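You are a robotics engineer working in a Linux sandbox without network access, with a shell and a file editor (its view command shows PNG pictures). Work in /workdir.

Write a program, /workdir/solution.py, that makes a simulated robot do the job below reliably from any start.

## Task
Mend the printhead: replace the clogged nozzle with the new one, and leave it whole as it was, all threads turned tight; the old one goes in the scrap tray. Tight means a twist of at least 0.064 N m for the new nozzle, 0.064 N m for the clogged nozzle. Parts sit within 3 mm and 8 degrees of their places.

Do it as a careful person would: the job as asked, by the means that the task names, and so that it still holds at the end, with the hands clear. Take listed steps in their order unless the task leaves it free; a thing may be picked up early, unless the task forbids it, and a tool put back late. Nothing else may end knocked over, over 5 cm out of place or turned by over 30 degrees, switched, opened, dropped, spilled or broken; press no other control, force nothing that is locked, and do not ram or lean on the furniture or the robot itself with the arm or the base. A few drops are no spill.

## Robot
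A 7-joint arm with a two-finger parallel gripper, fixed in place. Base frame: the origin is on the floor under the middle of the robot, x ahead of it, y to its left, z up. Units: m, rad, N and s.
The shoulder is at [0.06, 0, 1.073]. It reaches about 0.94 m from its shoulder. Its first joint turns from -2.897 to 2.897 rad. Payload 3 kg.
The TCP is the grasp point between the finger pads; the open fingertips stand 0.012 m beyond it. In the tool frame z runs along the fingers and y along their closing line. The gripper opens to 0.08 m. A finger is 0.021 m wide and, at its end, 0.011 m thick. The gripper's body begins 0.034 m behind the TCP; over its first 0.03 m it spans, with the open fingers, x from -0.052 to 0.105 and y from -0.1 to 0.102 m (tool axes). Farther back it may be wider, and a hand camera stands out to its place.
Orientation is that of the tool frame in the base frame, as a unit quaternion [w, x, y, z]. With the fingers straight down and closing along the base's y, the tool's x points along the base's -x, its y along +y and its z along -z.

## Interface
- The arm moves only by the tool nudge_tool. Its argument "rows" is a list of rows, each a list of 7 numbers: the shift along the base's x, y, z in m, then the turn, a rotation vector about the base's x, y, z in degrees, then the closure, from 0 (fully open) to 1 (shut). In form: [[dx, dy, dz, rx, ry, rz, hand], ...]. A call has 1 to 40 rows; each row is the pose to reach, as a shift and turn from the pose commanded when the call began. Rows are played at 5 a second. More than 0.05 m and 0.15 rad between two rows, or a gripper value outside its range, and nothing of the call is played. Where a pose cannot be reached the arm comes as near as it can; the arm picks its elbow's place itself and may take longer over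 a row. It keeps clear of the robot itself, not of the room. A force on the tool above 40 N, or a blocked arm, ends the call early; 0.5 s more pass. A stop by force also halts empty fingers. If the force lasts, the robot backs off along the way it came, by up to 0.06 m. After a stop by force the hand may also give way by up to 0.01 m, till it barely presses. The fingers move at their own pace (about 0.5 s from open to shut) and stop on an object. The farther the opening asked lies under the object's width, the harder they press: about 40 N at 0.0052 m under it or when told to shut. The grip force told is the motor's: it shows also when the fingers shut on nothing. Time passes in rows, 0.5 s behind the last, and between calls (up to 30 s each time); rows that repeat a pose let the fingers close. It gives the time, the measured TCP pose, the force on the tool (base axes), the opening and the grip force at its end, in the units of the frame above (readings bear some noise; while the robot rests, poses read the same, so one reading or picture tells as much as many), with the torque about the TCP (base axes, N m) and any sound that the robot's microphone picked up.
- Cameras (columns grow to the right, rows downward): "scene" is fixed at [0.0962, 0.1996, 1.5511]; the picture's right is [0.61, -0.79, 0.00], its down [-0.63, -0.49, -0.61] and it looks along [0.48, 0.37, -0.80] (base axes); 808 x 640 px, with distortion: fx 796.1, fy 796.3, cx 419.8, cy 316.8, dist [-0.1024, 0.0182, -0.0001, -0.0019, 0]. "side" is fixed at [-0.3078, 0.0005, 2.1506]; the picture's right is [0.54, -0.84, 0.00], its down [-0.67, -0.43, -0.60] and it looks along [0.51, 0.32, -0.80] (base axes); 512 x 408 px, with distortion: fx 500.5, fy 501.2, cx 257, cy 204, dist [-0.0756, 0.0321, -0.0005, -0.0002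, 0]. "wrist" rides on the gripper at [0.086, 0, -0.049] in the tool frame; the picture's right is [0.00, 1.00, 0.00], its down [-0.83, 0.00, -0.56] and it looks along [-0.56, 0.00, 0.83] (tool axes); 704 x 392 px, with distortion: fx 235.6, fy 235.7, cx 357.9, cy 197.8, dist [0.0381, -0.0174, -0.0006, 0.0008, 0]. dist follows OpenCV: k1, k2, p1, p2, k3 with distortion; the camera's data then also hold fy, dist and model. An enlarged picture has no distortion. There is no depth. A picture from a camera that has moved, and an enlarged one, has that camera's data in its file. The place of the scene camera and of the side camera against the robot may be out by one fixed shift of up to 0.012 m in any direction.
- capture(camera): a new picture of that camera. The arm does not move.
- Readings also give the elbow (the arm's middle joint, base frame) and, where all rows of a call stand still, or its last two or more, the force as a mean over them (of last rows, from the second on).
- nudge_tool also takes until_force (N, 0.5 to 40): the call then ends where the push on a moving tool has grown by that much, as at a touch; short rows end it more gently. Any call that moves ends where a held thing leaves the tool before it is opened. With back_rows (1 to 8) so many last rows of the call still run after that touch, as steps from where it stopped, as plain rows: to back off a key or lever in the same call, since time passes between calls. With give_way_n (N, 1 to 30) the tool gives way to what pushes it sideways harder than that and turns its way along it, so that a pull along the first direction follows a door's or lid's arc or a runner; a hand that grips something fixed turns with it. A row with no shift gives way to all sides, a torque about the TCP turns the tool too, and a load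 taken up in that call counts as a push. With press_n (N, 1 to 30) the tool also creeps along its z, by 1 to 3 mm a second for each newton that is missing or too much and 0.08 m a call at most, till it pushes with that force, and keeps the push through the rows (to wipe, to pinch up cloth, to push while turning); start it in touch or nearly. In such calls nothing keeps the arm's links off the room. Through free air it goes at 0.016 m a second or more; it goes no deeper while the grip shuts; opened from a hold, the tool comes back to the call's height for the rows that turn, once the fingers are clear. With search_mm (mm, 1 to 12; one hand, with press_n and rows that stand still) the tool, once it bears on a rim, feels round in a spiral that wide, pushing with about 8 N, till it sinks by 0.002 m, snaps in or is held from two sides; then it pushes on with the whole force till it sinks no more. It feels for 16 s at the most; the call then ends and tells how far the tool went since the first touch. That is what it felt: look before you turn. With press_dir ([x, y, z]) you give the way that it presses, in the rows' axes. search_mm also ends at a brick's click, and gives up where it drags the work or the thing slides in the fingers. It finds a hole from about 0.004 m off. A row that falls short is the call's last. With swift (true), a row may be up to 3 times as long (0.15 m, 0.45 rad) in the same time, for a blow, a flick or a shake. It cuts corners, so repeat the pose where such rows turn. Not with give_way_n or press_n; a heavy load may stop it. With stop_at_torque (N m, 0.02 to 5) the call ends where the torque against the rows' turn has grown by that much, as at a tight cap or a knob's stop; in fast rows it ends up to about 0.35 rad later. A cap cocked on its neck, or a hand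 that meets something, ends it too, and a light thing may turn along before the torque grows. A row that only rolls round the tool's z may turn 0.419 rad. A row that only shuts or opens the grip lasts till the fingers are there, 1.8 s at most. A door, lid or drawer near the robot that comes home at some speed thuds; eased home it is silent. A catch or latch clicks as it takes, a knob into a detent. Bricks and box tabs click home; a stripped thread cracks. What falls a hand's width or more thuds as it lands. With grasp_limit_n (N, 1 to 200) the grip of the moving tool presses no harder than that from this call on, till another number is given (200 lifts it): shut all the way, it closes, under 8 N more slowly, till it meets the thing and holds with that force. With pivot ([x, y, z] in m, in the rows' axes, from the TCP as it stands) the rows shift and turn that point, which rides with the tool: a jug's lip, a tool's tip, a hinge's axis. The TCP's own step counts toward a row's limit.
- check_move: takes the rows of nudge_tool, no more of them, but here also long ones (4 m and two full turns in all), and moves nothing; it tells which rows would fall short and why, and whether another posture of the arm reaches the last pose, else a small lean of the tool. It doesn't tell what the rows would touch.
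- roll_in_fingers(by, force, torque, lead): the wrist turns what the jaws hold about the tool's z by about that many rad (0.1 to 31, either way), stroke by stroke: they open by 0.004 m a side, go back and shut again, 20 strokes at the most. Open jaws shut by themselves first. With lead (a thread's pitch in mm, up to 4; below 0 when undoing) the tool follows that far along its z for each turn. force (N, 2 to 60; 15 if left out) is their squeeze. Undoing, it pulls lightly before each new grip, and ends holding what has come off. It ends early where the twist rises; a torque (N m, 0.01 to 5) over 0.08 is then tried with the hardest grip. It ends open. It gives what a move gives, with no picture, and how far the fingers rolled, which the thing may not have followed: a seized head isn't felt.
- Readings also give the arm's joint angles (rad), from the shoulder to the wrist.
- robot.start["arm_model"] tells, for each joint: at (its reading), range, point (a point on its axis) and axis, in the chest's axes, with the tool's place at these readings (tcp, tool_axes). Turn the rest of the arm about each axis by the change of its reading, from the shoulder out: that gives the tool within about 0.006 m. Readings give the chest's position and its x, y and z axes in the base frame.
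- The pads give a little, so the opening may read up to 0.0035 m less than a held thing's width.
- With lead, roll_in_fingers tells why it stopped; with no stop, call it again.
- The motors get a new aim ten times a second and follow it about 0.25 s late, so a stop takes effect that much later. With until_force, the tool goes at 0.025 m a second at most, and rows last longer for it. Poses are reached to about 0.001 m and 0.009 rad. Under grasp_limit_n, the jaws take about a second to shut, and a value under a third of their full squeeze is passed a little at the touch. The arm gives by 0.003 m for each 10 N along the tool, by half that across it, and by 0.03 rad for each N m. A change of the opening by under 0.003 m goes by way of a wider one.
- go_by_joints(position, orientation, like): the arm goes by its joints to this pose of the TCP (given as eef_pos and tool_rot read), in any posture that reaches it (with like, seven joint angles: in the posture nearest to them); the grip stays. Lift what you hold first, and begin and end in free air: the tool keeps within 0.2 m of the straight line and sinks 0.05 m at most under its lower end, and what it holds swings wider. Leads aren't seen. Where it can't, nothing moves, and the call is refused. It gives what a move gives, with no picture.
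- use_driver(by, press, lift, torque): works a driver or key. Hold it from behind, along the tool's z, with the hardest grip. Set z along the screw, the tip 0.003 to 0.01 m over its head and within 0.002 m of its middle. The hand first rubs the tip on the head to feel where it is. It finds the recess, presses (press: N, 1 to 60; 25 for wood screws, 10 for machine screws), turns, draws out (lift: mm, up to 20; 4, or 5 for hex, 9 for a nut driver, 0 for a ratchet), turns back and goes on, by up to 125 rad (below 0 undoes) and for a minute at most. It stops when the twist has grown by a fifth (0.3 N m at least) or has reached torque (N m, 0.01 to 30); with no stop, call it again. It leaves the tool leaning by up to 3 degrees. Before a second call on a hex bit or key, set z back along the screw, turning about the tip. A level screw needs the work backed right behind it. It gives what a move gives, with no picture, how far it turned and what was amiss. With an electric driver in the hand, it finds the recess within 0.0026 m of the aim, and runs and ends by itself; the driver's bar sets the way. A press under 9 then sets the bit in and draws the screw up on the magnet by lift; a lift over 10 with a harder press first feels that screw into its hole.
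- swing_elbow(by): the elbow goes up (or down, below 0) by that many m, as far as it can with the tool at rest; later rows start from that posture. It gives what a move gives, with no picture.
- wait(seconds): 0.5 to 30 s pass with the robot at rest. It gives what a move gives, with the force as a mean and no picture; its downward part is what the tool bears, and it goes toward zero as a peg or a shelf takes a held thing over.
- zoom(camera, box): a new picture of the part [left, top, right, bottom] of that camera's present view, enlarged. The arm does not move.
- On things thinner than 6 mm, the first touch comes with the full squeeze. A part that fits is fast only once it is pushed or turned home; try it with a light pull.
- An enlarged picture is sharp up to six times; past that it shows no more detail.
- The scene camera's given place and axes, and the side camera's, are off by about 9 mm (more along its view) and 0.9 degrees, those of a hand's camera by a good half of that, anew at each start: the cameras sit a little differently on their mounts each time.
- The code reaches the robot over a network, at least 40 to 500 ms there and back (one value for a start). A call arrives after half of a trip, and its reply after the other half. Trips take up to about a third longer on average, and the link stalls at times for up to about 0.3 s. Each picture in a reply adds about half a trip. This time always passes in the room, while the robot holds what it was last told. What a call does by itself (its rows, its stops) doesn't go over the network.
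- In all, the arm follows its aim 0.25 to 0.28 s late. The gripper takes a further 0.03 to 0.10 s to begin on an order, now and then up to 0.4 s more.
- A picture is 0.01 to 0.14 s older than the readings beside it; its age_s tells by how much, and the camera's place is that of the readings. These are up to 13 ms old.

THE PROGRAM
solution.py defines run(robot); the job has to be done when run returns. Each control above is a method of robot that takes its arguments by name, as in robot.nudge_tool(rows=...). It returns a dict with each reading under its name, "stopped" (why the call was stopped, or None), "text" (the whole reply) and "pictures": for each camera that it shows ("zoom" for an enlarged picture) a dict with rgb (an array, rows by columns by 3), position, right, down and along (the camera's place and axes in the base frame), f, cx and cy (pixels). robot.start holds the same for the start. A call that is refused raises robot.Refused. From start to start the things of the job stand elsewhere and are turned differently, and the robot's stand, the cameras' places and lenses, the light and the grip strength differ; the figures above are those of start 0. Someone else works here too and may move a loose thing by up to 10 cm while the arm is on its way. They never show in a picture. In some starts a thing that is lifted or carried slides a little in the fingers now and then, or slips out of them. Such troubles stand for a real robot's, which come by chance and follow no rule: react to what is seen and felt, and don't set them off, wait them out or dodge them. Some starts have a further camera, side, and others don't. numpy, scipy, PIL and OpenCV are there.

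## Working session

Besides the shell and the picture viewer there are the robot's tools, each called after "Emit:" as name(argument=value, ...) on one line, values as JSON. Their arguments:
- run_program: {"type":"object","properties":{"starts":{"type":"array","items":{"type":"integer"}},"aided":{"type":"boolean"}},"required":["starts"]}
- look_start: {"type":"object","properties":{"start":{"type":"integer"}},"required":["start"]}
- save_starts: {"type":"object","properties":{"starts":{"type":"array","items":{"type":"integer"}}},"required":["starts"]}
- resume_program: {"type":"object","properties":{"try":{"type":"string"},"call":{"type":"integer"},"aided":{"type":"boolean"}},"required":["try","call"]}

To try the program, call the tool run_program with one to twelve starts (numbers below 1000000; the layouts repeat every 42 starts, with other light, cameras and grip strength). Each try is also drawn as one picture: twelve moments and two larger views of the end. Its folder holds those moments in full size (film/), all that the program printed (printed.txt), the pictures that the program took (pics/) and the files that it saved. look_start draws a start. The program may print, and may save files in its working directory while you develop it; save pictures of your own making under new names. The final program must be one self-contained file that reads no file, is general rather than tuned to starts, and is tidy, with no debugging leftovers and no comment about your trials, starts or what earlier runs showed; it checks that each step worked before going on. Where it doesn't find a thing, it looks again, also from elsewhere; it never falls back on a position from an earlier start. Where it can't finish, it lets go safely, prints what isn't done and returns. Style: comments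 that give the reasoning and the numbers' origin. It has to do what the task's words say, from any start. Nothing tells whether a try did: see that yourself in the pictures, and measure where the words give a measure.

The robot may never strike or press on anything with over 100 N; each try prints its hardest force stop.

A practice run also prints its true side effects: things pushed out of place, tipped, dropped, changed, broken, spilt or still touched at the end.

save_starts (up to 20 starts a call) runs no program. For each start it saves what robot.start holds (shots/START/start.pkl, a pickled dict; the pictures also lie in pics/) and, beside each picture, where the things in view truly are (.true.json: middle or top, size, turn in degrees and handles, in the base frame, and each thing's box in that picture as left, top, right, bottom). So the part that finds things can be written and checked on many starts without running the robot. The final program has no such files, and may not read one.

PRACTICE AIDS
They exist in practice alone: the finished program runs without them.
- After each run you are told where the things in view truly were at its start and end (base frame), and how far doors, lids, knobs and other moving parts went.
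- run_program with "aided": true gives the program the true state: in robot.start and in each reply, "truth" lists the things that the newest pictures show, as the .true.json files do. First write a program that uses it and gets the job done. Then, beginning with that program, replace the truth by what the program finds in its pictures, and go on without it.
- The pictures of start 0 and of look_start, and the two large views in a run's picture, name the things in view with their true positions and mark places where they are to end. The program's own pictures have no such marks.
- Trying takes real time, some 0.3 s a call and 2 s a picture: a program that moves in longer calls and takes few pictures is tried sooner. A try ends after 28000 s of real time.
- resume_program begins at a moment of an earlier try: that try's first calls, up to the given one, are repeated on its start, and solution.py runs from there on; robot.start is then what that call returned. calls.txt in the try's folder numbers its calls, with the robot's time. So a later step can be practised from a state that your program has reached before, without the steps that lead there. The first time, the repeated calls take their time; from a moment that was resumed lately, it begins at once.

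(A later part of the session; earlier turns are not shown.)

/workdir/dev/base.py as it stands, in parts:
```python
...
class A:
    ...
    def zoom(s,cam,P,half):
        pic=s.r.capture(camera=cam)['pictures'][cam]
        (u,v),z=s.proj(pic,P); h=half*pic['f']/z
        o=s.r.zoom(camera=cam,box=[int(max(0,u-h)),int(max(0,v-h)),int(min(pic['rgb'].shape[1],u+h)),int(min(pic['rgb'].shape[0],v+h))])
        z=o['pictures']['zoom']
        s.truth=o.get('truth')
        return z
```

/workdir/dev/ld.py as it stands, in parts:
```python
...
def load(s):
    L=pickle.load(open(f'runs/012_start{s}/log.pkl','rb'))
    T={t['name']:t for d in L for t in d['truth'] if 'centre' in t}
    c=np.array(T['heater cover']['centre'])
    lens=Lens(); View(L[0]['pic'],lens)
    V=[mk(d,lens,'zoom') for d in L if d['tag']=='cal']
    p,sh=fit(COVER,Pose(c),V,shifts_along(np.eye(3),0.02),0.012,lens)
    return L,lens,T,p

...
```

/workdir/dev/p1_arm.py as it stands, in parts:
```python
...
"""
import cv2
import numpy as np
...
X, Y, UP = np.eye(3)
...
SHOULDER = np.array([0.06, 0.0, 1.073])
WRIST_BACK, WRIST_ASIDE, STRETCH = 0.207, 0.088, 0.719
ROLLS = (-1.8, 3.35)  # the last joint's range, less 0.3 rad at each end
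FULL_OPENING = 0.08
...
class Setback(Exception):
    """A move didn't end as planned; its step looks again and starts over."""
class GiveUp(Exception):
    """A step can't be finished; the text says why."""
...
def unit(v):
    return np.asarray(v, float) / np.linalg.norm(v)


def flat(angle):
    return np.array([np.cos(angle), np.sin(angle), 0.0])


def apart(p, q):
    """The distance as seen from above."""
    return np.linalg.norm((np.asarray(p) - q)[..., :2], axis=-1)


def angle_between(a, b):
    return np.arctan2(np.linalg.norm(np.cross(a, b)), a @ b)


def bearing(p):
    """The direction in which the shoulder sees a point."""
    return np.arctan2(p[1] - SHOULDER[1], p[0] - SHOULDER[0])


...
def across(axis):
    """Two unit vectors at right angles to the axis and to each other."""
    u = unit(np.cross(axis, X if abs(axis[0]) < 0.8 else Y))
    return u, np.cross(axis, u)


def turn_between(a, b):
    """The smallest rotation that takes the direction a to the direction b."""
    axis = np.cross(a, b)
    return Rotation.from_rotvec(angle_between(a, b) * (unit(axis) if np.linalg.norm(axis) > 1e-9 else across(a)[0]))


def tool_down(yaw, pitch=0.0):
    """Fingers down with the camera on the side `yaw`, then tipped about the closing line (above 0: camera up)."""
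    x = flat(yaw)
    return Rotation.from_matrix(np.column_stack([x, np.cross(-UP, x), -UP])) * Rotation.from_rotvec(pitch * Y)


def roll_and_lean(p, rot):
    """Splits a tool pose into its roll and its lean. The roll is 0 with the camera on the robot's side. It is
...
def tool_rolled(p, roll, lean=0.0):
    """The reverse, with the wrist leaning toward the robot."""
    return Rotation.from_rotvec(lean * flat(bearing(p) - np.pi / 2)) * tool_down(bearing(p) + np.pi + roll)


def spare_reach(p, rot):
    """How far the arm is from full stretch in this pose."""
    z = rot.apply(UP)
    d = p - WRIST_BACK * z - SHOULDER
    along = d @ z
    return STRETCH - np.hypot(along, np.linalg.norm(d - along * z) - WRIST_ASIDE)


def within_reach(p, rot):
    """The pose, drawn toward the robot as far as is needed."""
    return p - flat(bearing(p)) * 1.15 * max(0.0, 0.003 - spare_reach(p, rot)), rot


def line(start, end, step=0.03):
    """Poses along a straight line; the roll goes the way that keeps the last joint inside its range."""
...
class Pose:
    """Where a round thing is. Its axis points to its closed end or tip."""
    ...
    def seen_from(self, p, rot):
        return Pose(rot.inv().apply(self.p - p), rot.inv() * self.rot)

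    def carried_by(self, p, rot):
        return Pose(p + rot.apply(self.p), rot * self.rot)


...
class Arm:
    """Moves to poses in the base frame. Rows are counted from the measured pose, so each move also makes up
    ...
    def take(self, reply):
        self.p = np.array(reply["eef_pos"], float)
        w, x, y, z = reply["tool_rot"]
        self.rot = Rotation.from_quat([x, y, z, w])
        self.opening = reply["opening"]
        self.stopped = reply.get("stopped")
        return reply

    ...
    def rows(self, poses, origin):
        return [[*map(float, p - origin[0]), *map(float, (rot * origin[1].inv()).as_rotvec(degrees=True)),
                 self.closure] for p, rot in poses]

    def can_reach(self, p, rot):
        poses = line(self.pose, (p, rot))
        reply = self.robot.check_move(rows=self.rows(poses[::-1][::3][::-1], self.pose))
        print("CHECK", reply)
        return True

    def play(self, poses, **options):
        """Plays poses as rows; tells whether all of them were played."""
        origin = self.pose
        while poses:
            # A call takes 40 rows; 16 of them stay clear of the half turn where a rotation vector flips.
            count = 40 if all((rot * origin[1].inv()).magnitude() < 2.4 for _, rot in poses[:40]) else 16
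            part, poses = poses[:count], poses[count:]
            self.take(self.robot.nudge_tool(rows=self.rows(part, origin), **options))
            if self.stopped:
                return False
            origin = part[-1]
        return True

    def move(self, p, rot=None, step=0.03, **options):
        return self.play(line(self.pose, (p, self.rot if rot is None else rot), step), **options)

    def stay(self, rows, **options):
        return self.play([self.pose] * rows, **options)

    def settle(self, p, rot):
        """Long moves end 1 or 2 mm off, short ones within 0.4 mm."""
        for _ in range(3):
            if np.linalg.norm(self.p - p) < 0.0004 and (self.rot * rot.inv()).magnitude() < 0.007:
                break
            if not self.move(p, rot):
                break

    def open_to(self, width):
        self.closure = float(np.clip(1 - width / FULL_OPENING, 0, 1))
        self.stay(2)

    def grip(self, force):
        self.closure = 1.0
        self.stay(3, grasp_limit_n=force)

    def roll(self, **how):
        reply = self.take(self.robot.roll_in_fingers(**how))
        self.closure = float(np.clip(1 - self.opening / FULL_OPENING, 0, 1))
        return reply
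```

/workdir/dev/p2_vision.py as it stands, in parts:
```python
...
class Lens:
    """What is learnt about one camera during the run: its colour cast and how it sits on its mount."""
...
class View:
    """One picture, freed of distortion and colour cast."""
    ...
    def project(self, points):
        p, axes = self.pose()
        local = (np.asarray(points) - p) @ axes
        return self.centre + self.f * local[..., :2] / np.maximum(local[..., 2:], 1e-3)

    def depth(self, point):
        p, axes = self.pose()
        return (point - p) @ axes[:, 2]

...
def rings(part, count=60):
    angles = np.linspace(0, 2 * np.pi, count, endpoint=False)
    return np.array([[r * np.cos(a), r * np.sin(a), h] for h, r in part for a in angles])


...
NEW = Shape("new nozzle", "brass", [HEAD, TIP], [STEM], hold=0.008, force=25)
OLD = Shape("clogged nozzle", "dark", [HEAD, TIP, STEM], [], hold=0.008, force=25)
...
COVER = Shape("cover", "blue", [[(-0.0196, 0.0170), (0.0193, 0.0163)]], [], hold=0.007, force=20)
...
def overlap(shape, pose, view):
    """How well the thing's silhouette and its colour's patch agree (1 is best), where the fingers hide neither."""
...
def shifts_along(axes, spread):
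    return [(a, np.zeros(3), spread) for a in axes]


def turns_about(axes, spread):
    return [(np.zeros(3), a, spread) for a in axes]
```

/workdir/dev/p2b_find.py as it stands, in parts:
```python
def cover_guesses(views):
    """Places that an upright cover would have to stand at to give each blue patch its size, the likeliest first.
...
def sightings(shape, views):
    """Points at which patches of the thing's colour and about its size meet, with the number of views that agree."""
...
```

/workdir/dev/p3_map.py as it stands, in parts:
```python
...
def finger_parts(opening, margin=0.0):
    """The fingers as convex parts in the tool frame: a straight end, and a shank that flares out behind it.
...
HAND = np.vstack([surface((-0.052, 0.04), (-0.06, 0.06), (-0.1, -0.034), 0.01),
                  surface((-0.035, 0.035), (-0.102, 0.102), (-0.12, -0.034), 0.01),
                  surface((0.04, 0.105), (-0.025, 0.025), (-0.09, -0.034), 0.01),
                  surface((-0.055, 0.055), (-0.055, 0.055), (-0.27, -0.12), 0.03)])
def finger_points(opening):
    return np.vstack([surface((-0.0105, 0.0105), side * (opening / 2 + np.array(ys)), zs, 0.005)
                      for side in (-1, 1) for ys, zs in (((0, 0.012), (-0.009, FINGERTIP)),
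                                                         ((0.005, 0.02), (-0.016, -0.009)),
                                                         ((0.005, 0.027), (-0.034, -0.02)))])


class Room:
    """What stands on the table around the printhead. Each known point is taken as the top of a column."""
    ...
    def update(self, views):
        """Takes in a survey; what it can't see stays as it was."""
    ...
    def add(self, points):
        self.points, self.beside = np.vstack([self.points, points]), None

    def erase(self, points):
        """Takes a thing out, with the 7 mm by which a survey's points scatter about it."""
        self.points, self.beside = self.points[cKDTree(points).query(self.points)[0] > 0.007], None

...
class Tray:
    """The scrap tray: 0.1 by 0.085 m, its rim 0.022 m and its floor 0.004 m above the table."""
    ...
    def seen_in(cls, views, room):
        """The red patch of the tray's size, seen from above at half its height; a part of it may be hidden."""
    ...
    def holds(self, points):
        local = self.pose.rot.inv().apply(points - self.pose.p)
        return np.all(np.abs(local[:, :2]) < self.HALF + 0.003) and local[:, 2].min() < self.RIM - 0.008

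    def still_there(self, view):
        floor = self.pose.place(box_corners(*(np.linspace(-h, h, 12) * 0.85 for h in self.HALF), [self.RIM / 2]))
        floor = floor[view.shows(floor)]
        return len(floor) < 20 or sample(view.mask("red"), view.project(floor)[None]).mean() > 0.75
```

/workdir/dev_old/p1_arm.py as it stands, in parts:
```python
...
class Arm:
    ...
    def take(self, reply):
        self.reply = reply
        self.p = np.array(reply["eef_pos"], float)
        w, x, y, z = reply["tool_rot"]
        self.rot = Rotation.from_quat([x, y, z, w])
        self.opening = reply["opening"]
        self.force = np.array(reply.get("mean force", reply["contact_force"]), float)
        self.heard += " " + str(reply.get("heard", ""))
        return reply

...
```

```bash
cd /workdir; python3 - <<'E'
s=open('/workdir/dev/p1_arm.py').read()
a=s.index("    def can_reach"); b=s.index("    def play(self")
s=s[:a]+'''    def can_reach(self, p, rot):
        """Asks about the last part of the way too: a steep lean can run a wrist joint into its end."""
        above = within_reach(p + 0.05 * UP, rot)
        poses = line(self.pose, above)[::-3][::-1] + [(p, rot)]
        return not self.robot.check_move(rows=self.rows(poses, self.pose)).get("would fall short")

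'''+s[b:]
open('/workdir/dev/p1_arm.py','w').write(s)
E
cat > dev/p4_hand.py <<'E'


# ------------------------------------------------------------------------------------ looking and handling

class HandCamera:
    def __init__(self, robot, arm):
        self.robot, self.arm, self.lens = robot, arm, Lens()
        self.first, self.first_pose = View(robot.start["pictures"]["wrist"], self.lens), arm.pose
        self.offset = self.first.given_rot.inv().apply(self.first.given_p - arm.p)

    def view(self, picture):
        fingers = [self.arm.p + self.arm.rot.apply(part) for part in finger_parts(self.arm.opening, 0.001)]
        view = View(picture, self.lens, fingers)
        # The place that comes with a picture is up to 0.7 mm out; the TCP's reading is steadier.
        view.given_p = self.arm.p + view.given_rot.apply(self.offset)
        return view

    def wide(self):
        return self.view(self.robot.capture(camera="wrist")["pictures"]["wrist"])

    def close_up(self, point, half):
        """An enlarged picture that shows `half` m to each side of a point."""
        point = Pose(point).seen_from(*self.arm.pose).carried_by(*self.first_pose).p
        size = self.first.size
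        extent = size / 2 * np.clip(2 * half * self.first.f / self.first.depth(point) / size[1], 1 / 6, 1)
        middle = np.clip(self.first.project(point), extent, size - extent)
        box = [int(n) for n in (*(middle - extent), *(middle + extent))]
        return self.view(self.robot.zoom(camera="wrist", box=box)["pictures"]["zoom"])

    def eye(self, p, rot):
        return Pose(self.first.pose()[0]).seen_from(*self.first_pose).carried_by(p, rot).p


def identify(shape, point, views):
    """The pose of a thing near a point, however it lies, and the share of its outline that was found."""
    near = [(count, p) for p, count in sightings(shape, views) if np.linalg.norm(p - point) < 0.04]
    if near:
        point = max(near, key=lambda sighting: sighting[0] - 20 * np.linalg.norm(sighting[1] - point))[1]
    axes = [UP, -UP] + [unit(flat(a) + z * UP) for z, n in ((0, 16), (1, 6), (-1, 6)) for a in np.arange(n) * 2 * np.pi / n]
    guesses = sorted((Pose(point, turn_between(UP, axis)) for axis in axes),
                     key=lambda pose: -sum(overlap(shape, pose, view) for view in views))
    fits = [fit(shape, pose, views, shifts_along(np.eye(3), 0.01) + turns_about(across(pose.axis), 0.4))
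            for pose in guesses[:3]]
    return max(fits, key=lambda result: result[1])


class Hand:
    """Finds, picks up and sets down loose things without touching anything else."""

    def __init__(self, robot):
        self.arm = Arm(robot)
        self.camera = HandCamera(robot, self.arm)
        self.room = None
        self.held = self.grasp = None  # the shape in the fingers and its pose in the tool frame
        self.last = {}                 # each shape's last known pose

    # ---- moving

    def clearance(self, p, rot, opening, fingers=True):
        """The room to spare in a pose. The body is given 5 mm for the map's errors; the fingers have to go into
        narrow places, so their room counts double."""
        z = rot.apply(UP)
        side = -UP - 0.5 * flat(bearing(p))
        wrist = p - WRIST_BACK * z + WRIST_ASIDE * unit(side - (side @ z) * z)
        body = np.vstack([p + rot.apply(HAND), wrist + 0.055 * np.vstack([np.eye(3), -np.eye(3)])])
        gap = min(self.room.gap(body), body[:, 2].min() - self.room.table) - 0.005
        if fingers:
            gap = min(gap, 2 * self.room.gap(p + rot.apply(finger_points(opening))) - 0.002)
        return gap

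    def load(self, p, rot):
        """The fingers and what they hold, as points."""
        points = [finger_points(self.arm.opening)] + ([self.grasp.place(self.held.body)] if self.held else [])
        return p + rot.apply(np.vstack(points))

    def choose(self, options, opening, fingers=True):
        """The best of some (cost, p, rot): in reach, with room to spare and with little roll."""
        ranked = []
        for cost, p, rot in options:
            roll, reach = roll_and_lean(p, rot)[0], spare_reach(p, rot)
            if ROLLS[0] < roll < ROLLS[1] and reach > 0.002:
                gap = self.clearance(p, rot, opening, fingers)
                if gap >= 0:
                    ranked.append((cost + 0.02 * abs(roll) + 5 * max(0, 0.012 - reach) + 30 * max(0, 0.012 - gap), p, rot))
        for _, p, rot in sorted(ranked, key=lambda option: option[0])[:25]:
            if self.arm.can_reach(p, rot):
                return p, rot
        raise Setback("no pose of the hand has room there")

    def feel(self):
        """Notices an empty grip."""
        if self.held and abs(self.arm.opening - 2 * self.held.radius) > 0.3 * self.held.radius + 0.002:
            lost, self.held = self.held, None
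            self.last[lost] = self.grasp.carried_by(*self.arm.pose)
            raise Setback(f"the {lost.name} is not in the fingers as it should be")

    def play(self, poses, **options):
        done = self.arm.play(poses, **options)
        self.feel()
        if not done:
            raise Setback(f"the arm was stopped: {self.arm.stopped}")

    def travel(self, p, rot):
        """Up, across and down, no higher than is needed, so that a thing that slips doesn't fall far."""
        start, goal = self.arm.pose, (p, rot)
        for height in np.arange(min(start[0][2], p[2]), self.room.table + 0.34, 0.012):
            first, last = (within_reach(q + max(0, height - q[2]) * UP, r) for q, r in (start, goal))
            way = line(first, last)
            if all(self.passes(*pose) for pose in [first] + line(first, last, 0.015)):
                break
        # A repeated row lets the arm, which follows 0.25 s late, finish rising before it goes across.
        rise = line(start, first, 0.015) + [first] if first[0][2] > start[0][2] + 0.002 else []
        sink = [last] + line(last, goal, 0.015) if np.linalg.norm(last[0] - p) > 0.001 else []
        self.play(rise + way + sink)

    def passes(self, p, rot):
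        """Things moved since the last survey are up to 0.041 m tall, so nothing travels lower than 0.05 m."""
        load = self.load(p, rot)
        return load[:, 2].min() > self.room.table + 0.05 and self.room.gap(load) > 0.01 \
            and self.clearance(p, rot, 0, fingers=False) > 0.008

    def lower(self, p, rot, force=3.5):
        """Goes down till it touches something (the force's noise is 0.5 N); gives the height that was left."""
        self.arm.move(p, rot, step=0.005, until_force=force)
        self.feel()
        return self.arm.p[2] - p[2]

    def rise(self, height):
        self.play(line(self.arm.pose, within_reach(self.arm.p + height * UP, self.arm.rot), 0.008))

    # ---- looking

    def survey(self, place, height):
        """Four pictures a few cm apart, from high up on the robot's side of a place."""
        out, side = flat(bearing(place)), flat(bearing(place) + np.pi / 2)
        middle = np.append((SHOULDER + np.clip(apart(place, SHOULDER) - 0.16, 0.35, 0.68) * out)[:2], height)
        rot, views = tool_rolled(middle, 0), []
        if self.room:
            self.travel(middle, rot)
        else:
            above = np.append(self.arm.p[:2], max(height, self.arm.p[2])), self.arm.rot
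            self.play(line(self.arm.pose, above) + line(above, (middle, rot)))
        for offset in (0 * out, 0.05 * side, 0.04 * out, -0.05 * side):
            self.play(line(self.arm.pose, (middle + offset, rot)) + [(middle + offset, rot)])
            views.append(self.camera.wide())
        return views

    def map(self, place):
        views = self.survey(place, self.room.table + SURVEY_HEIGHT)
        self.room.update(views)
        return views

    def look_around(self, point, count=3, half=0.04):
        """Close-ups of a point from different sides, none of them hidden by what stands around."""
        options = []
        for roll in np.radians(np.arange(-90, 151, 30)):
            rot = tool_rolled(point, roll)
            for back in np.arange(0, 0.13, 0.02):
                p = point - back * flat(bearing(point))
                p, _ = within_reach(np.append(p[:2], max(point[2] + 0.055, self.room.table + 0.115) + back / 3), rot)
                if self.passes(p, rot):
                    eye = self.camera.eye(p, rot)
                    sight = point + unit(eye - point) * np.arange(0.035, 0.12, 0.005)[:, None]
                    ahead = rot.inv().apply(point - eye)
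                    if -0.1 < -ahead[0] / ahead[2] < 1.3:  # between the picture's top and the fingers
                        options.append((roll, p, rot, unit(eye - point), min(self.room.gap(sight), 0.012)))
                        break
        if len(options) < 2:
            raise Setback("there is no room to look from two sides")

        def worth(chosen):
            spread = min(angle_between(a[3], b[3]) for a, b in combinations(chosen, 2))
            return min(spread, 0.6) + sum(30 * o[4] - 0.02 * abs(o[0]) for o in chosen)

        chosen, views = max(combinations(options, min(count, len(options))), key=worth), []
        now = roll_and_lean(*self.arm.pose)[0]
        for _, p, rot, _, _ in chosen if abs(chosen[0][0] - now) < abs(chosen[-1][0] - now) else chosen[::-1]:
            self.travel(p, rot)
            views.append(self.camera.close_up(point, half))
        return views

    def inspect(self, shape, point):
        """The thing's exact pose, if it is at that point."""
        views = self.look_around(point)
        pose, share = identify(shape, point, views)
        if share < 0.5:
            return None
        if shape in self.last:  # its turn about its own axis can't be seen, so the one last known is kept
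            pose = Pose(pose.p, turn_between(self.last[shape].axis, pose.axis) * self.last[shape].rot)
        self.last[shape] = pose
        return pose

    def find(self, shape):
        """Surveys the place where the thing was last, then the places around, and inspects what has its colour."""
        last = self.last[shape].p if shape in self.last else self.room.middle
        out, side = flat(bearing(last)), flat(bearing(last) + np.pi / 2)
        self.arm.open_to(FULL_OPENING)
        for offset in (0 * out, 0.15 * side, -0.15 * side, 0.13 * out, -0.13 * out):
            spots = [p for p, _ in sightings(shape, self.map(last + offset))
                     if -0.008 < p[2] - self.room.table < 0.125 and apart(p, self.room.middle) < 0.45]
            # Pictures on a card are told by their height above the table.
            spots = [p for p in spots if p[2] - self.room.table < 0.05 or apart(p, self.room.middle) < 0.04]
            for spot in sorted(spots, key=lambda p: apart(p, last))[:3]:
                pose = self.inspect(shape, spot)
                if pose:
                    return pose
        raise GiveUp(f"the {shape.name} can't be found")

    def regard(self):
        """Measures how the thing sits in the fingers. The pads leave it free to slide and to tip between them."""
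        shape, rot = self.held, self.arm.rot
        pose = self.grasp.carried_by(*self.arm.pose)
        view = self.camera.close_up(pose.p, 0.035)
        basis = shifts_along(rot.apply([X, UP]), 0.002) + turns_about([rot.apply(Y)], 0.1)
        seen, share = fit(shape, pose, [view], basis)
        if share > 0.2:
            self.grasp = seen.seen_from(*self.arm.pose)

    # ---- handling

    def grasps(self, shape, pose):
        """Grasps with the closing line level and across the thing's axis. The cost is the angle between axis and
        fingers, by which the hand will have to lean over the printhead: up to 75 degrees with the camera on top,
        35 with it below. Other grasps only serve to lay the thing down better."""
        if abs(pose.axis[2]) > 0.99:
            yaws = np.radians(np.arange(0, 360, 15))
        else:
            yaws = np.arctan2(pose.axis[1], pose.axis[0]) + np.array([0, np.pi])
        for yaw in yaws:
            for pitch in np.radians(np.arange(-40, 41, 5 if len(yaws) == 2 else 10)):
                rot = tool_down(yaw, pitch)
                axis = rot.inv().apply(pose.axis)
                p = pose.p - shape.hold * rot.apply(UP)
                p[2] += max(0, self.room.table + 0.001 - (p + rot.apply(finger_points(0)))[:, 2].min())
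                if (pose.p - p) @ rot.apply(UP) < 0.0095:  # still on the pads
                    yield (abs(tilt_of(axis)) if can_mount(axis) else 3 + 0.2 * abs(pitch)), p, rot

    def pick(self, shape, pose):
        opening = 2 * shape.radius + 0.018
        self.room.erase(pose.place(shape.body))
        p, rot = self.choose(self.grasps(shape, pose), opening)
        tips = (p + rot.apply(finger_points(opening)))[:, 2].min()
        above = within_reach(p + (pose.place(shape.body)[:, 2].max() + 0.012 - tips) * UP, rot)
        self.arm.open_to(FULL_OPENING)
        self.room.add(pose.place(shape.body))
        self.travel(*above)
        self.room.erase(pose.place(shape.body))
        self.arm.settle(*above)
        # A last look, since someone may have moved it meanwhile.
        seen, share = fit(shape, pose, [self.camera.close_up(pose.p, 0.035)], shifts_along([X, Y], 0.003), 0.004)
        if share < 0.3 or apart(seen.p, pose.p) > 0.002:
            raise Setback(f"the {shape.name} is no longer where it was seen")
        self.arm.open_to(opening)
        if self.lower(p, rot) > 0.003:
            raise Setback(f"the hand met something on its way to the {shape.name}")
        if not self.arm.stopped:
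            self.arm.settle(p, rot)
        self.arm.grip(shape.force)
        self.take_hold(shape, pose)

    def take_hold(self, shape, pose):
        grasp = pose.seen_from(*self.arm.pose)
        self.held, self.grasp = shape, Pose(grasp.p * [1, 0, 1], grasp.rot)
        self.feel()

    def let_go(self):
        shape, self.held = self.held, None
        self.last[shape] = self.grasp.carried_by(*self.arm.pose)
        self.arm.open_to(2 * shape.radius + 0.018)

    def placing(self, foot, rot):
        """The TCP's place that puts the held thing's lowest point on `foot`, or its middle over it if it is level."""
        body = rot.apply(self.grasp.place(self.held.body))
        lowest = min(body[:, 2].min(), rot.apply(finger_points(self.arm.opening))[:, 2].min() - 0.001)
        base = body[body[:, 2] < body[:, 2].min() + 0.004].mean(axis=0)
        return foot - np.append(base[:2], lowest)

    def hover(self, p, rot):
        self.travel(*within_reach(p + 0.055 * UP, rot))

    def set_down(self, p, rot):
        shape = self.held
        if self.lower(p - 0.002 * UP, rot, 2.5) > 0.008:
            raise Setback(f"something is in the way of the {shape.name}")
        self.let_go()
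        self.rise(0.05)
        self.room.add(self.last[shape].place(shape.body))

    def bare_spots(self):
        """Places on the table near the printhead, those with the most room first, each with its cost."""
        plane = self.room.plane(self.room.table)[::3, ::3].reshape(-1, 3)
        free, distance = self.room.free[::3, ::3].ravel(), apart(plane, self.room.middle)
        cost = 1.5 * distance - 10 * np.minimum(free, 0.075) + 10 * np.maximum(apart(plane, SHOULDER) - 0.77, 0)
        spots = []
        for i in np.argsort(cost):
            if free[i] > 0.025 and distance[i] < 0.22 and all(apart(plane[i], p) > 0.04 for _, p in spots):
                spots.append((cost[i], plane[i]))
        return spots[:4]

    def park(self):
        """Puts the held thing on bare table: upright if it can stand, else lying with its tip toward the robot,
        which is the easiest way to pick it up for mounting."""
        options, stands = [], self.held is COVER and abs(tilt_of(self.grasp.axis)) < 0.6
        for cost, spot in self.bare_spots():
            for yaw in np.radians(np.arange(0, 360, 20)):
                for pitch in [tilt_of(self.grasp.axis)] if stands else np.radians(np.arange(-40, 51, 10)):
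                    rot = tool_down(yaw, pitch)
                    axis = rot.apply(self.grasp.axis)
                    options.append((cost + (0 if stands else 2 * abs(axis[2]) + 0.5 * axis @ flat(bearing(spot))),
                                    self.placing(spot, rot), rot))
        p, rot = self.choose(options, 2 * self.held.radius + 0.018)
        self.hover(p, rot)
        planned = self.grasp
        self.regard()
        if stands:  # makes up for a slide on the way
            foot = planned.carried_by(p, rot).p * [1, 1, 0] + self.room.table * UP
            rot = turn_between(rot.apply(self.grasp.axis), UP) * rot
            p = self.placing(foot, rot)
        self.set_down(p, rot)


def tilt_of(axis):
    """The angle of a held thing's axis (in the tool frame) from the fingers' line; above 0 toward the camera."""
    return np.arctan2(axis[0], -axis[2])


def can_mount(axis):
    return -0.62 < tilt_of(axis) < 1.32
E
cat > dev/p5_job.py <<'E'


# ----------------------------------------------------------------------------------------------- the job

# Heights on the printhead, from the middle of the seated cover.
TABLE, HEATER_TOP, NOZZLE_SEAT = -0.078, 0.002, 0.008
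SURVEY_HEIGHT = 0.31  # above the table: the fingertips pass 0.03 m over the cards
PITCH_MM = 1.0        # the thread's pitch; it is 3.5 turns long
TIGHT = 0.12          # N m: the 0.064 asked for, and twice the torque reading's noise
ATTEMPTS = 8


class Job(Hand):
    def __init__(self, robot):
        super().__init__(robot)
        self.robot = robot
        self.seat = self.tray = None

    def seated(self, shape):
        return Pose(self.seat + (0 if shape is COVER else NOZZLE_SEAT) * UP)

    def persist(self, step):
        """Repeats a step, which first looks how things stand, till it finds its work done."""
        for _ in range(ATTEMPTS):
            try:
                if step():
                    return
            except Setback as trouble:
                print(f"Trying again: {trouble}.")
                self.back_off()
        raise GiveUp(f"it did not work in {ATTEMPTS} attempts")

    def back_off(self):
        """Frees the hand after a setback; a thing that is held well stays in it."""
        if not self.held:
            self.arm.open_to(min(FULL_OPENING, max(self.arm.opening + 0.012, 0.034)))
        if self.room and self.arm.p[2] < self.room.table + 0.15:
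            self.arm.move(*within_reach(self.arm.p + 0.04 * UP, self.arm.rot), step=0.008, until_force=15)

    # ---- the printhead

    def places_to_search(self):
        pictures = self.robot.start["pictures"]
        yield from cover_guesses([View(picture, Lens()) for picture in pictures.values()])[:2]
        # Then from where the arm stands now, with the hand's camera turned to all sides.
        views = []
        for roll in (-1.5, 0, 1.5, 3):
            self.arm.move(self.arm.p, tool_rolled(self.arm.p, roll))
            views.append(self.camera.wide())
        for camera in set(pictures) - {"wrist"}:
            views.append(View(self.robot.capture(camera=camera)["pictures"][camera], Lens()))
        yield from cover_guesses(views)[:4]

    def find_printhead(self):
        height = max(self.arm.p[2], SHOULDER[2] - 0.02)
        for place in self.places_to_search():
            for _ in range(2):
                self.camera.lens.gain = None  # the colour cast is taken from a picture full of table
                views = self.survey(place, max(height, place[2] + TABLE + SURVEY_HEIGHT))
                # The real cover's outline agrees with all four pictures to 0.9, a printed one's to 0.7.
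                covers = [(np.mean([overlap(COVER, Pose(p), view) for view in views]), p)
                          for p, count in sightings(COVER, views) if count > 2]
                agreement, cover = max(covers, key=lambda c: c[0], default=(0, None))
                if agreement < 0.78:
                    break
                if apart(cover, place) < 0.08:
                    return self.calibrate(cover, views)
                place = cover
        raise GiveUp("the printhead can't be found")

    def calibrate(self, cover, survey):
        """The camera sits some mm off its given place. Seen with the hand rolled and leant, the bolted cover gives
        both that error and its own place, to about 0.3 mm."""
        self.set_up(cover, survey)
        views, out = [], flat(bearing(cover))
        for roll, lean, back, height in ((0, 0, 0.03, 0.13), (-75, 0, 0.02, 0.065), (0, 25, 0.01, 0.065),
                                         (120, 25, 0.02, 0.09), (75, 0, 0.02, 0.065), (0, 0, 0, 0.055)):
            p = cover - back * out + height * UP
            self.travel(*within_reach(p, tool_rolled(p, np.radians(roll), np.radians(lean))))
            views.append(self.camera.close_up(cover, 0.04))
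        pose, share = fit(COVER, Pose(cover), views, shifts_along(np.eye(3), 0.02), 0.012, self.camera.lens)
        if share < 0.5:
            raise GiveUp("the cover's outline doesn't fit the pictures")
        self.set_up(pose.p, survey)
        self.tray = Tray.seen_in(survey, self.room)

    def set_up(self, cover, survey):
        self.seat, self.room = cover, Room(cover, cover[2] + TABLE)
        self.room.fixed = cover + rings([(HEATER_TOP, 0.006), (HEATER_TOP, 0.012), (-0.02, 0.016), (-0.03, 0.02)])
        self.room.update(survey)
        self.room.add(self.seated(COVER).place(COVER.body))
        self.last[COVER], self.last[OLD] = self.seated(COVER), self.seated(OLD)

    def on_printhead(self, shape):
        """The pose of a thing that sits on the printhead, home or not; None if it isn't there."""
        seated = self.seated(shape)
        self.arm.open_to(FULL_OPENING)
        views = self.look_around(seated.p + 0.004 * UP, count=2)
        guess = max((Pose(seated.p + rise * UP) for rise in np.arange(0, 0.026, 0.002)),
                    key=lambda pose: sum(overlap(shape, pose, view) for view in views))
        pose, share = fit(shape, guess, views, shifts_along(np.eye(3), 0.003) + turns_about([X, Y], 0.05), 0.004)
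        return pose if share > 0.45 and apart(pose.p, seated.p) < 0.005 else None

    def reach_over(self, shape, rise=0.0):
        """Brings the open fingers round a thing on the printhead, along its axis."""
        opening = 2 * shape.radius + 0.018
        p = self.seated(shape).p + (rise + shape.hold) * UP
        p, rot = self.choose([(0, p, tool_rolled(p, roll)) for roll in np.radians(np.arange(-90, 181, 15))],
                             opening, fingers=False)
        self.arm.open_to(opening)
        self.travel(p + 0.035 * UP, rot)
        self.arm.settle(p + 0.022 * UP, rot)
        if self.lower(p, rot) > 0.002:
            raise Setback(f"the hand met something on its way to the {shape.name}")
        self.arm.settle(p, rot)

    def lift_off(self, shape, pose, height):
        self.take_hold(shape, pose)
        self.room.erase(self.seated(shape).place(shape.body))
        if shape is COVER:
            self.room.add(self.seated(OLD).place(OLD.body))
        self.play(line(self.arm.pose, (self.arm.p + height * UP, self.arm.rot), 0.004))

    def mounting(self, rise, rot):
        """The tool's pose near `rot` that holds the thing upright, `rise` above its seat."""
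        rot = turn_between(rot.apply(self.grasp.axis), UP) * rot
        return self.seated(self.held).p + rise * UP - rot.apply(self.grasp.p), rot

    def mount(self, clear, depth, force):
        """Brings the held thing from `clear` above its seat down onto the printhead and presses it on. If it gets
        less than `depth` deep, the hand feels round for the way in. Lets go if it is in, and tells how high it is."""
        shape, options = self.held, []
        for yaw in np.radians(np.arange(0, 360, 15)):
            p, rot = self.mounting(clear - depth - 0.003, tool_down(yaw, tilt_of(self.grasp.axis)))
            # The cover goes back turned as it was, where the hand has room for that.
            options.append((0.1 * (rot * self.grasp.rot).magnitude() if shape is COVER else 0, p, rot))
        _, rot = self.choose(options, 0, fingers=False)
        self.travel(*self.mounting(clear + 0.018, rot))
        self.regard()
        p, rot = self.mounting(clear + 0.003, rot)
        self.arm.settle(p, rot)
        self.feel()
        for search in ({}, {"search_mm": 5}):
            self.arm.stay(3, press_n=force, press_dir=[0, 0, -1], **search)
            self.feel()
            rise = self.grasp.carried_by(*self.arm.pose).p[2] - self.seated(shape).p[2]
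            if -0.004 < rise < clear - depth:
                self.let_go()
                self.rise(0.04)
                self.room.add(self.last[shape].place(shape.body))
                return
        raise Setback(f"the {shape.name} did not go onto the printhead")

    def fetch(self, shape):
        """Has the thing in the fingers so that it can be mounted; False if it had to be laid down anew first."""
        if not self.held:
            self.pick(shape, self.find(shape))
            self.rise(0.05)
            self.regard()
        if not can_mount(self.grasp.axis):
            self.park()
        return self.held is not None

    # ---- the steps

    def take_cover_off(self):
        if not self.held:
            pose = self.on_printhead(COVER) if self.started else self.seated(COVER)
            self.started = True
            if pose is None:
                return True
            self.reach_over(COVER, pose.p[2] - self.seat[2])
            self.arm.grip(COVER.force)
            self.lift_off(COVER, pose, 0.05)  # its rim has to pass the nozzle's tip, 0.043 m up
        self.park()
        return True

    def unscrew(self):
        for force in (25, 25, 40, 60):
            self.reach_over(OLD)
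            self.arm.roll(by=-5 * 2 * np.pi, force=force, lead=-PITCH_MM)
            if self.arm.opening < 2 * OLD.radius + 0.002:  # it ends holding what has come off, else open
                self.arm.grip(OLD.force)
                self.lift_off(OLD, Pose(self.arm.p - OLD.hold * UP), 0.028)
                return True
            self.rise(0.03)
        return False

    def find_tray(self):
        if self.tray:
            self.room.erase(self.tray.walls)
            p = self.tray.pose.p - 0.07 * flat(bearing(self.tray.pose.p)) + 0.16 * UP
            self.travel(*within_reach(p, tool_rolled(p, 0)))
            self.tray = Tray.seen_in([self.camera.wide()], self.room)
        side = flat(bearing(self.seat) + np.pi / 2)
        for offset in (0, 0.18, -0.18):
            self.tray = self.tray or Tray.seen_in(self.map(self.seat + offset * side), self.room)
        if not self.tray:
            raise GiveUp("the scrap tray can't be found")
        self.room.add(self.tray.walls)

    def scrap_old(self):
        if not self.held:
            pose = self.find(OLD)
            self.find_tray()
            if self.tray.holds(pose.place(OLD.body)):
                return True
            self.pick(OLD, pose)
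            self.rise(0.05)
        self.find_tray()
        self.regard()
        # Set down aslant, its foot to one side, it tips over and lies in the middle of the tray.
        options = []
        for yaw in self.tray.pose.rot.as_rotvec()[2] + np.radians(np.arange(0, 360, 15)):
            for pitch in np.radians(np.arange(-40, 41, 10)):
                rot = tool_down(yaw, pitch)
                axis = rot.apply(self.grasp.axis)
                foot = self.tray.pose.p + Tray.FLOOR * UP
                if 0.2 < axis[2] < 0.99:
                    foot = foot - 0.022 * unit(axis * [1, 1, 0])
                options.append((2 * max(abs(axis[2]), 0.85) + 0.05 * abs(pitch), self.placing(foot, rot), rot))
        p, rot = self.choose(options, 2 * OLD.radius + 0.018)
        self.hover(p, rot)
        if not self.tray.still_there(self.camera.wide()):
            raise Setback("the tray is no longer where it was seen")
        self.set_down(p, rot)
        return False

    def insert_new(self):
        if NEW in self.last and not self.held and self.on_printhead(NEW):
            return True
        if self.fetch(NEW):
            self.mount(clear=0.02, depth=0.007, force=4)
        return False

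    def tighten(self):
        pose = self.on_printhead(NEW)
        if pose is None:
            self.persist(self.insert_new)
            return False
        rise = pose.p[2] - self.seated(NEW).p[2]
        if self.tight and rise < 0.001:
            return True
        self.reach_over(NEW, np.clip(rise, 0, 0.02))
        for turns in (rise * 1000 / PITCH_MM + 1, 1, 1):
            reply = self.arm.roll(by=float(np.clip(turns, 1, 4.9) * 2 * np.pi), force=25, lead=PITCH_MM, torque=TIGHT)
            again = self.tight
            self.tight = "torque" in str(reply["stopped"])
            if self.tight and again:
                break
        self.rise(0.03)
        return False

    def put_cover_on(self):
        pose = None if self.held or apart(self.last[COVER].p, self.seat) > 0.02 else self.on_printhead(COVER)
        if pose is None:
            if self.fetch(COVER):
                self.mount(clear=0.043, depth=0.028, force=12 if abs(tilt_of(self.grasp.axis)) < 0.1 else 4)
            return False
        rise = pose.p[2] - self.seat[2]
        if rise < 0.0012 and angle_between(pose.axis, UP) < 0.05:
            return True
        self.reach_over(COVER, rise)
        self.arm.grip(2 * COVER.force)
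        self.arm.stay(3, press_n=15)
        self.arm.open_to(2 * COVER.radius + 0.018)
        self.rise(0.04)
        return False

    def withdraw(self):
        p = self.seat - 0.16 * flat(bearing(self.seat)) + (TABLE + SURVEY_HEIGHT) * UP
        self.travel(p, tool_rolled(p, 0))


def run(robot):
    job = Job(robot)
    job.started = job.tight = False
    job.find_printhead()
    for step in (job.take_cover_off, job.unscrew, job.scrap_old, job.insert_new, job.tighten, job.put_cover_on):
        job.persist(step)
    job.withdraw()
E
sed -i 's/^import cv2$/from itertools import combinations\n\nimport cv2/' dev/p1_arm.py
cat > dev/debug.py <<'E'


# ---- development logging only
import pickle as _pk, time as _tm, functools as _ft, traceback as _tb
np.set_printoptions(suppress=True, precision=4, linewidth=200)
_LOG = open('log.txt', 'w'); _ST = dict(n=0, clock=0, truth={}, depth=0, dump=0)
def _w(*a): print(f"{_ST['n']:3d} {_ST['clock']:5.0f}" + ' ' * (1 + _ST['depth']), *a, file=_LOG, flush=True)
def _f(x):
    if isinstance(x, Pose): return f"P({np.round(x.p*1e3,1)} ax{np.round(x.axis,3)})"
    if isinstance(x, Shape): return x.name
    if isinstance(x, Rotation): return f"z{np.round(x.apply(UP),2)}x{np.round(x.apply(X),2)}"
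    if isinstance(x, np.ndarray): return str(np.round(x*1e3,1)) if x.size < 4 else 'arr'
    if isinstance(x, (tuple,)): return '(' + ', '.join(map(_f, x)) + ')'
    if isinstance(x, list): return f'[{len(x)}]'
    if isinstance(x, float): return f'{x:.4f}'
    if isinstance(x, Tray): return 'Tray' + _f(x.pose.p)
    return str(x)[:40] if isinstance(x, (int, str, bool, type(None), np.bool_)) else '_'
def _wrap(owner, name):
    g = getattr(owner, name)
    @_ft.wraps(g)
    def h(*a, **k):
        _w('>', name, *[_f(x) for x in a[1:]]); _ST['depth'] += 1
        try:
            r = g(*a, **k)
        except Exception as e:
            _ST['depth'] -= 1; _w('!', name, repr(e)[:150]); raise
        _ST['depth'] -= 1
        if r is not None: _w('<', name, _f(r))
        if name in ('regard', 'take_hold'): _w('grasp', _f(a[0].grasp), 'tilt', round(np.degrees(tilt_of(a[0].grasp.axis)), 1), 'world', _f(a[0].grasp.carried_by(*a[0].arm.pose)), _tr(a[0].held))
        if name == 'inspect': _w('truth', _tr(a[1]))
        return r
    setattr(owner, name, h)
def _tr(shape):
    t = _ST['truth'].get({'cover': 'heater cover'}.get(shape.name, shape.name)) if shape else None
    return t and (t['centre'], 'tilt', t.get('tilt'), 'yaw', t.get('yaw'))
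for _n in 'find_printhead calibrate on_printhead reach_over mount fetch take_cover_off unscrew find_tray scrap_old insert_new tighten put_cover_on choose survey inspect find regard pick take_hold set_down park lower'.split():
    if hasattr(Job, _n): _wrap(Job, _n)
_fit = fit
def fit(shape, pose, views, basis, reach=0.006, lens=None):
    r = _fit(shape, pose, views, basis, reach, lens); _w('fit', shape.name, len(views), _f(r[0]), round(r[1], 2))
    if not views[0].__dict__.get('dumped'):
        views[0].dumped = True; _ST['dump'] += 1
        _pk.dump(dict(shape=shape.name, guess=(pose.p, pose.rot.as_quat()), got=(r[0].p, r[0].rot.as_quat()), truth=_tr(shape), shift=views[0].lens.shift, grey=views[0].lens.grey, gain=views[0].lens.gain,
                      tool=_ST['tool'], views=[{k: (np.uint8(x.clip(0, 255)) if k == 'rgb' else x) for k, x in v.__dict__.items() if k not in ('lens', 'masks')} for v in views]), open(f"fit{_ST['n']:03d}.pkl", 'wb'))
    return r
class _Spy:
    def __init__(self, robot): self._r = robot; self.start = robot.start; self.Refused = robot.Refused
    def __getattr__(self, name):
        def call(**k):
            r = getattr(self._r, name)(**k); _ST['n'] += 1; _ST['clock'] = r.get('clock', _ST['clock'])
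            if 'eef_pos' in r: _ST['tool'] = (r['eef_pos'], r['tool_rot'], r['opening'])
            for t in r.get('truth') or []:
                if 'centre' in t: _ST['truth'][t['name']] = t
            extra = {a: b for a, b in k.items() if a != 'rows'}
            if name in ('nudge_tool', 'roll_in_fingers') and (extra or r['stopped'] or r.get('heard')) or name == 'check_move' and r.get('would fall short'):
                _w('.', name[:5], extra, '->', r.get('eef_pos'), 'F', r.get('contact_force'), 'op', r.get('opening'), r.get('fingers rolled', ''), r.get('heard', ''), '|', r['stopped'] or str(r.get('would fall short', ''))[:90])
            return r
        return call
_run = run
def run(robot):
    try: _run(_Spy(robot))
    except Exception: _w(_tb.format_exc()); print(_tb.format_exc()[-600:])
E
cat > mk.sh <<'E'
cd /workdir; cat dev/p1_arm.py dev/p2_vision.py dev/p2b_find.py dev/p3_map.py dev/p4_hand.py dev/p5_job.py > dev/all.py
if [ "$1" = final ]; then cp dev/all.py solution.py; else cat dev/all.py $@ dev/debug.py > solution.py; fi; python3 -m py_compile solution.py && wc -l solution.py
E
sh mk.sh
```

```text
1376 solution.py
```

Emit:
run_program(starts=[0], aided=true)

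```text
start 0: the program ran to its end; ended at 712 s after 303 calls; force stops 0; side effects: none; picture: runs/015_start0/film.png
truly, at the start (base frame, m): new nozzle middle [0.529, 0.484, 0.76], turned -152.0 degrees; heater cover middle [0.48, 0.556, 0.818], turned 0.0 degrees; clogged nozzle middle [0.48, 0.556, 0.821], turned 0.0 degrees; scrap tray top [0.357, 0.529, 0.744], turned -175.0 degrees; desk lamp middle [0.68, -0.24, 1.128], turned -70.0 degrees
truly, at the end (base frame, m): new nozzle middle [0.466, 0.442, 0.748], turned 70.0 degrees; heater cover middle [0.635, 0.504, 0.76], turned -13.0 degrees; scrap tray top [0.357, 0.529, 0.744], turned -175.0 degrees; scrap tray middle [0.357, 0.529, 0.751], turned -175.0 degrees; nozzle block middle [0.314, 0.629, 0.753], turned -12.0 degrees; leaflet middle [0.585, 0.74, 0.873], turned -9.0 degrees; long finger tip middle [0.169, 0.499, 0.777], turned to 85.0 degrees (shut 0.0, open 95.0); long finger link middle [0.167, 0.524, 0.795], turned to 85.0 degrees (shut 0.0, open 95.0); printed long finger middle [0.167, 0.547, 0.78], turned 0.0 degrees; ring finger tip middle [0.114, 0.548, 0.852], turned to 0.0 degrees (shut 0.0, open 95.0); ring finger link middle [0.119, 0.548, 0.814], turned to 0.0 degrees (shut 0.0, open 95.0); printed ring finger middle [0.121, 0.548, 0.78], turned 0.0 degrees; thumb tip middle [0.075, 0.548, 0.82], turned to 0.0 degrees (shut 0.0, open 95.0); printed thumb middle [0.075, 0.548, 0.78], turned 0.0 degrees; finger holder middle [0.075, 0.556, 0.758], turned 0.0 degrees; index finger tip middle [0.041, 0.548, 0.85], turned to 0.0 degrees (shut 0.0, open 95.0)
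truly, parts that move: long finger link turns from 0 (shut) to 95 (open) degrees: 85 at the start, 85 to 85 on the way, 85 at the end; long finger tip turns from 0 (shut) to 95 (open) degrees: 85 at the start, 85 to 85 on the way, 85 at the end; ring finger tip turns from 0 (shut) to 95 (open) degrees: 0 at the start, 0 to 0 on the way, 0 at the end; ring finger link turns from 0 (shut) to 95 (open) degrees: 0 at the start, 0 to 0 on the way, 0 at the end; thumb tip turns from 0 (shut) to 95 (open) degrees: 0 at the start, 0 to 0 on the way, 0 at the end; index finger tip turns from 0 (shut) to 95 (open) degrees: 0 at the start, 0 to 0 on the way, 0 at the end; index finger link turns from 0 (shut) to 95 (open) degrees: 0 at the start, 0 to 0 on the way, 0 at the end; little finger link turns from 0 (shut) to 95 (open) degrees: 85 at the start, 85 to 85 on the way, 85 at the end
Trying again: something is in the way of the new nozzle.
Trying again: no pose of the hand has room there.
Trying again: no pose of the hand has room there.
Trying again: no pose of the hand has room there.
Trying again: no pose of the hand has room there.
Trying again: no pose of the hand has room there.
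Trying again: no pose of the hand has room there.
Traceback (most recent call last):
  File "solution.py", line 1375, in run
    try: _run(_Spy(robot))
         ~~~~^^^^^^^^^^^^^
  File "solution.py", line 1313, in run
    job.persist(step)
    ~~~~~~~~~~~^^^^^^
  File "solution.py", line 1064, in persist
    raise GiveUp(f"it did not work in {ATTEMPTS} attempts")
<run_path>.GiveUp: it did not work in 8 attempts
```

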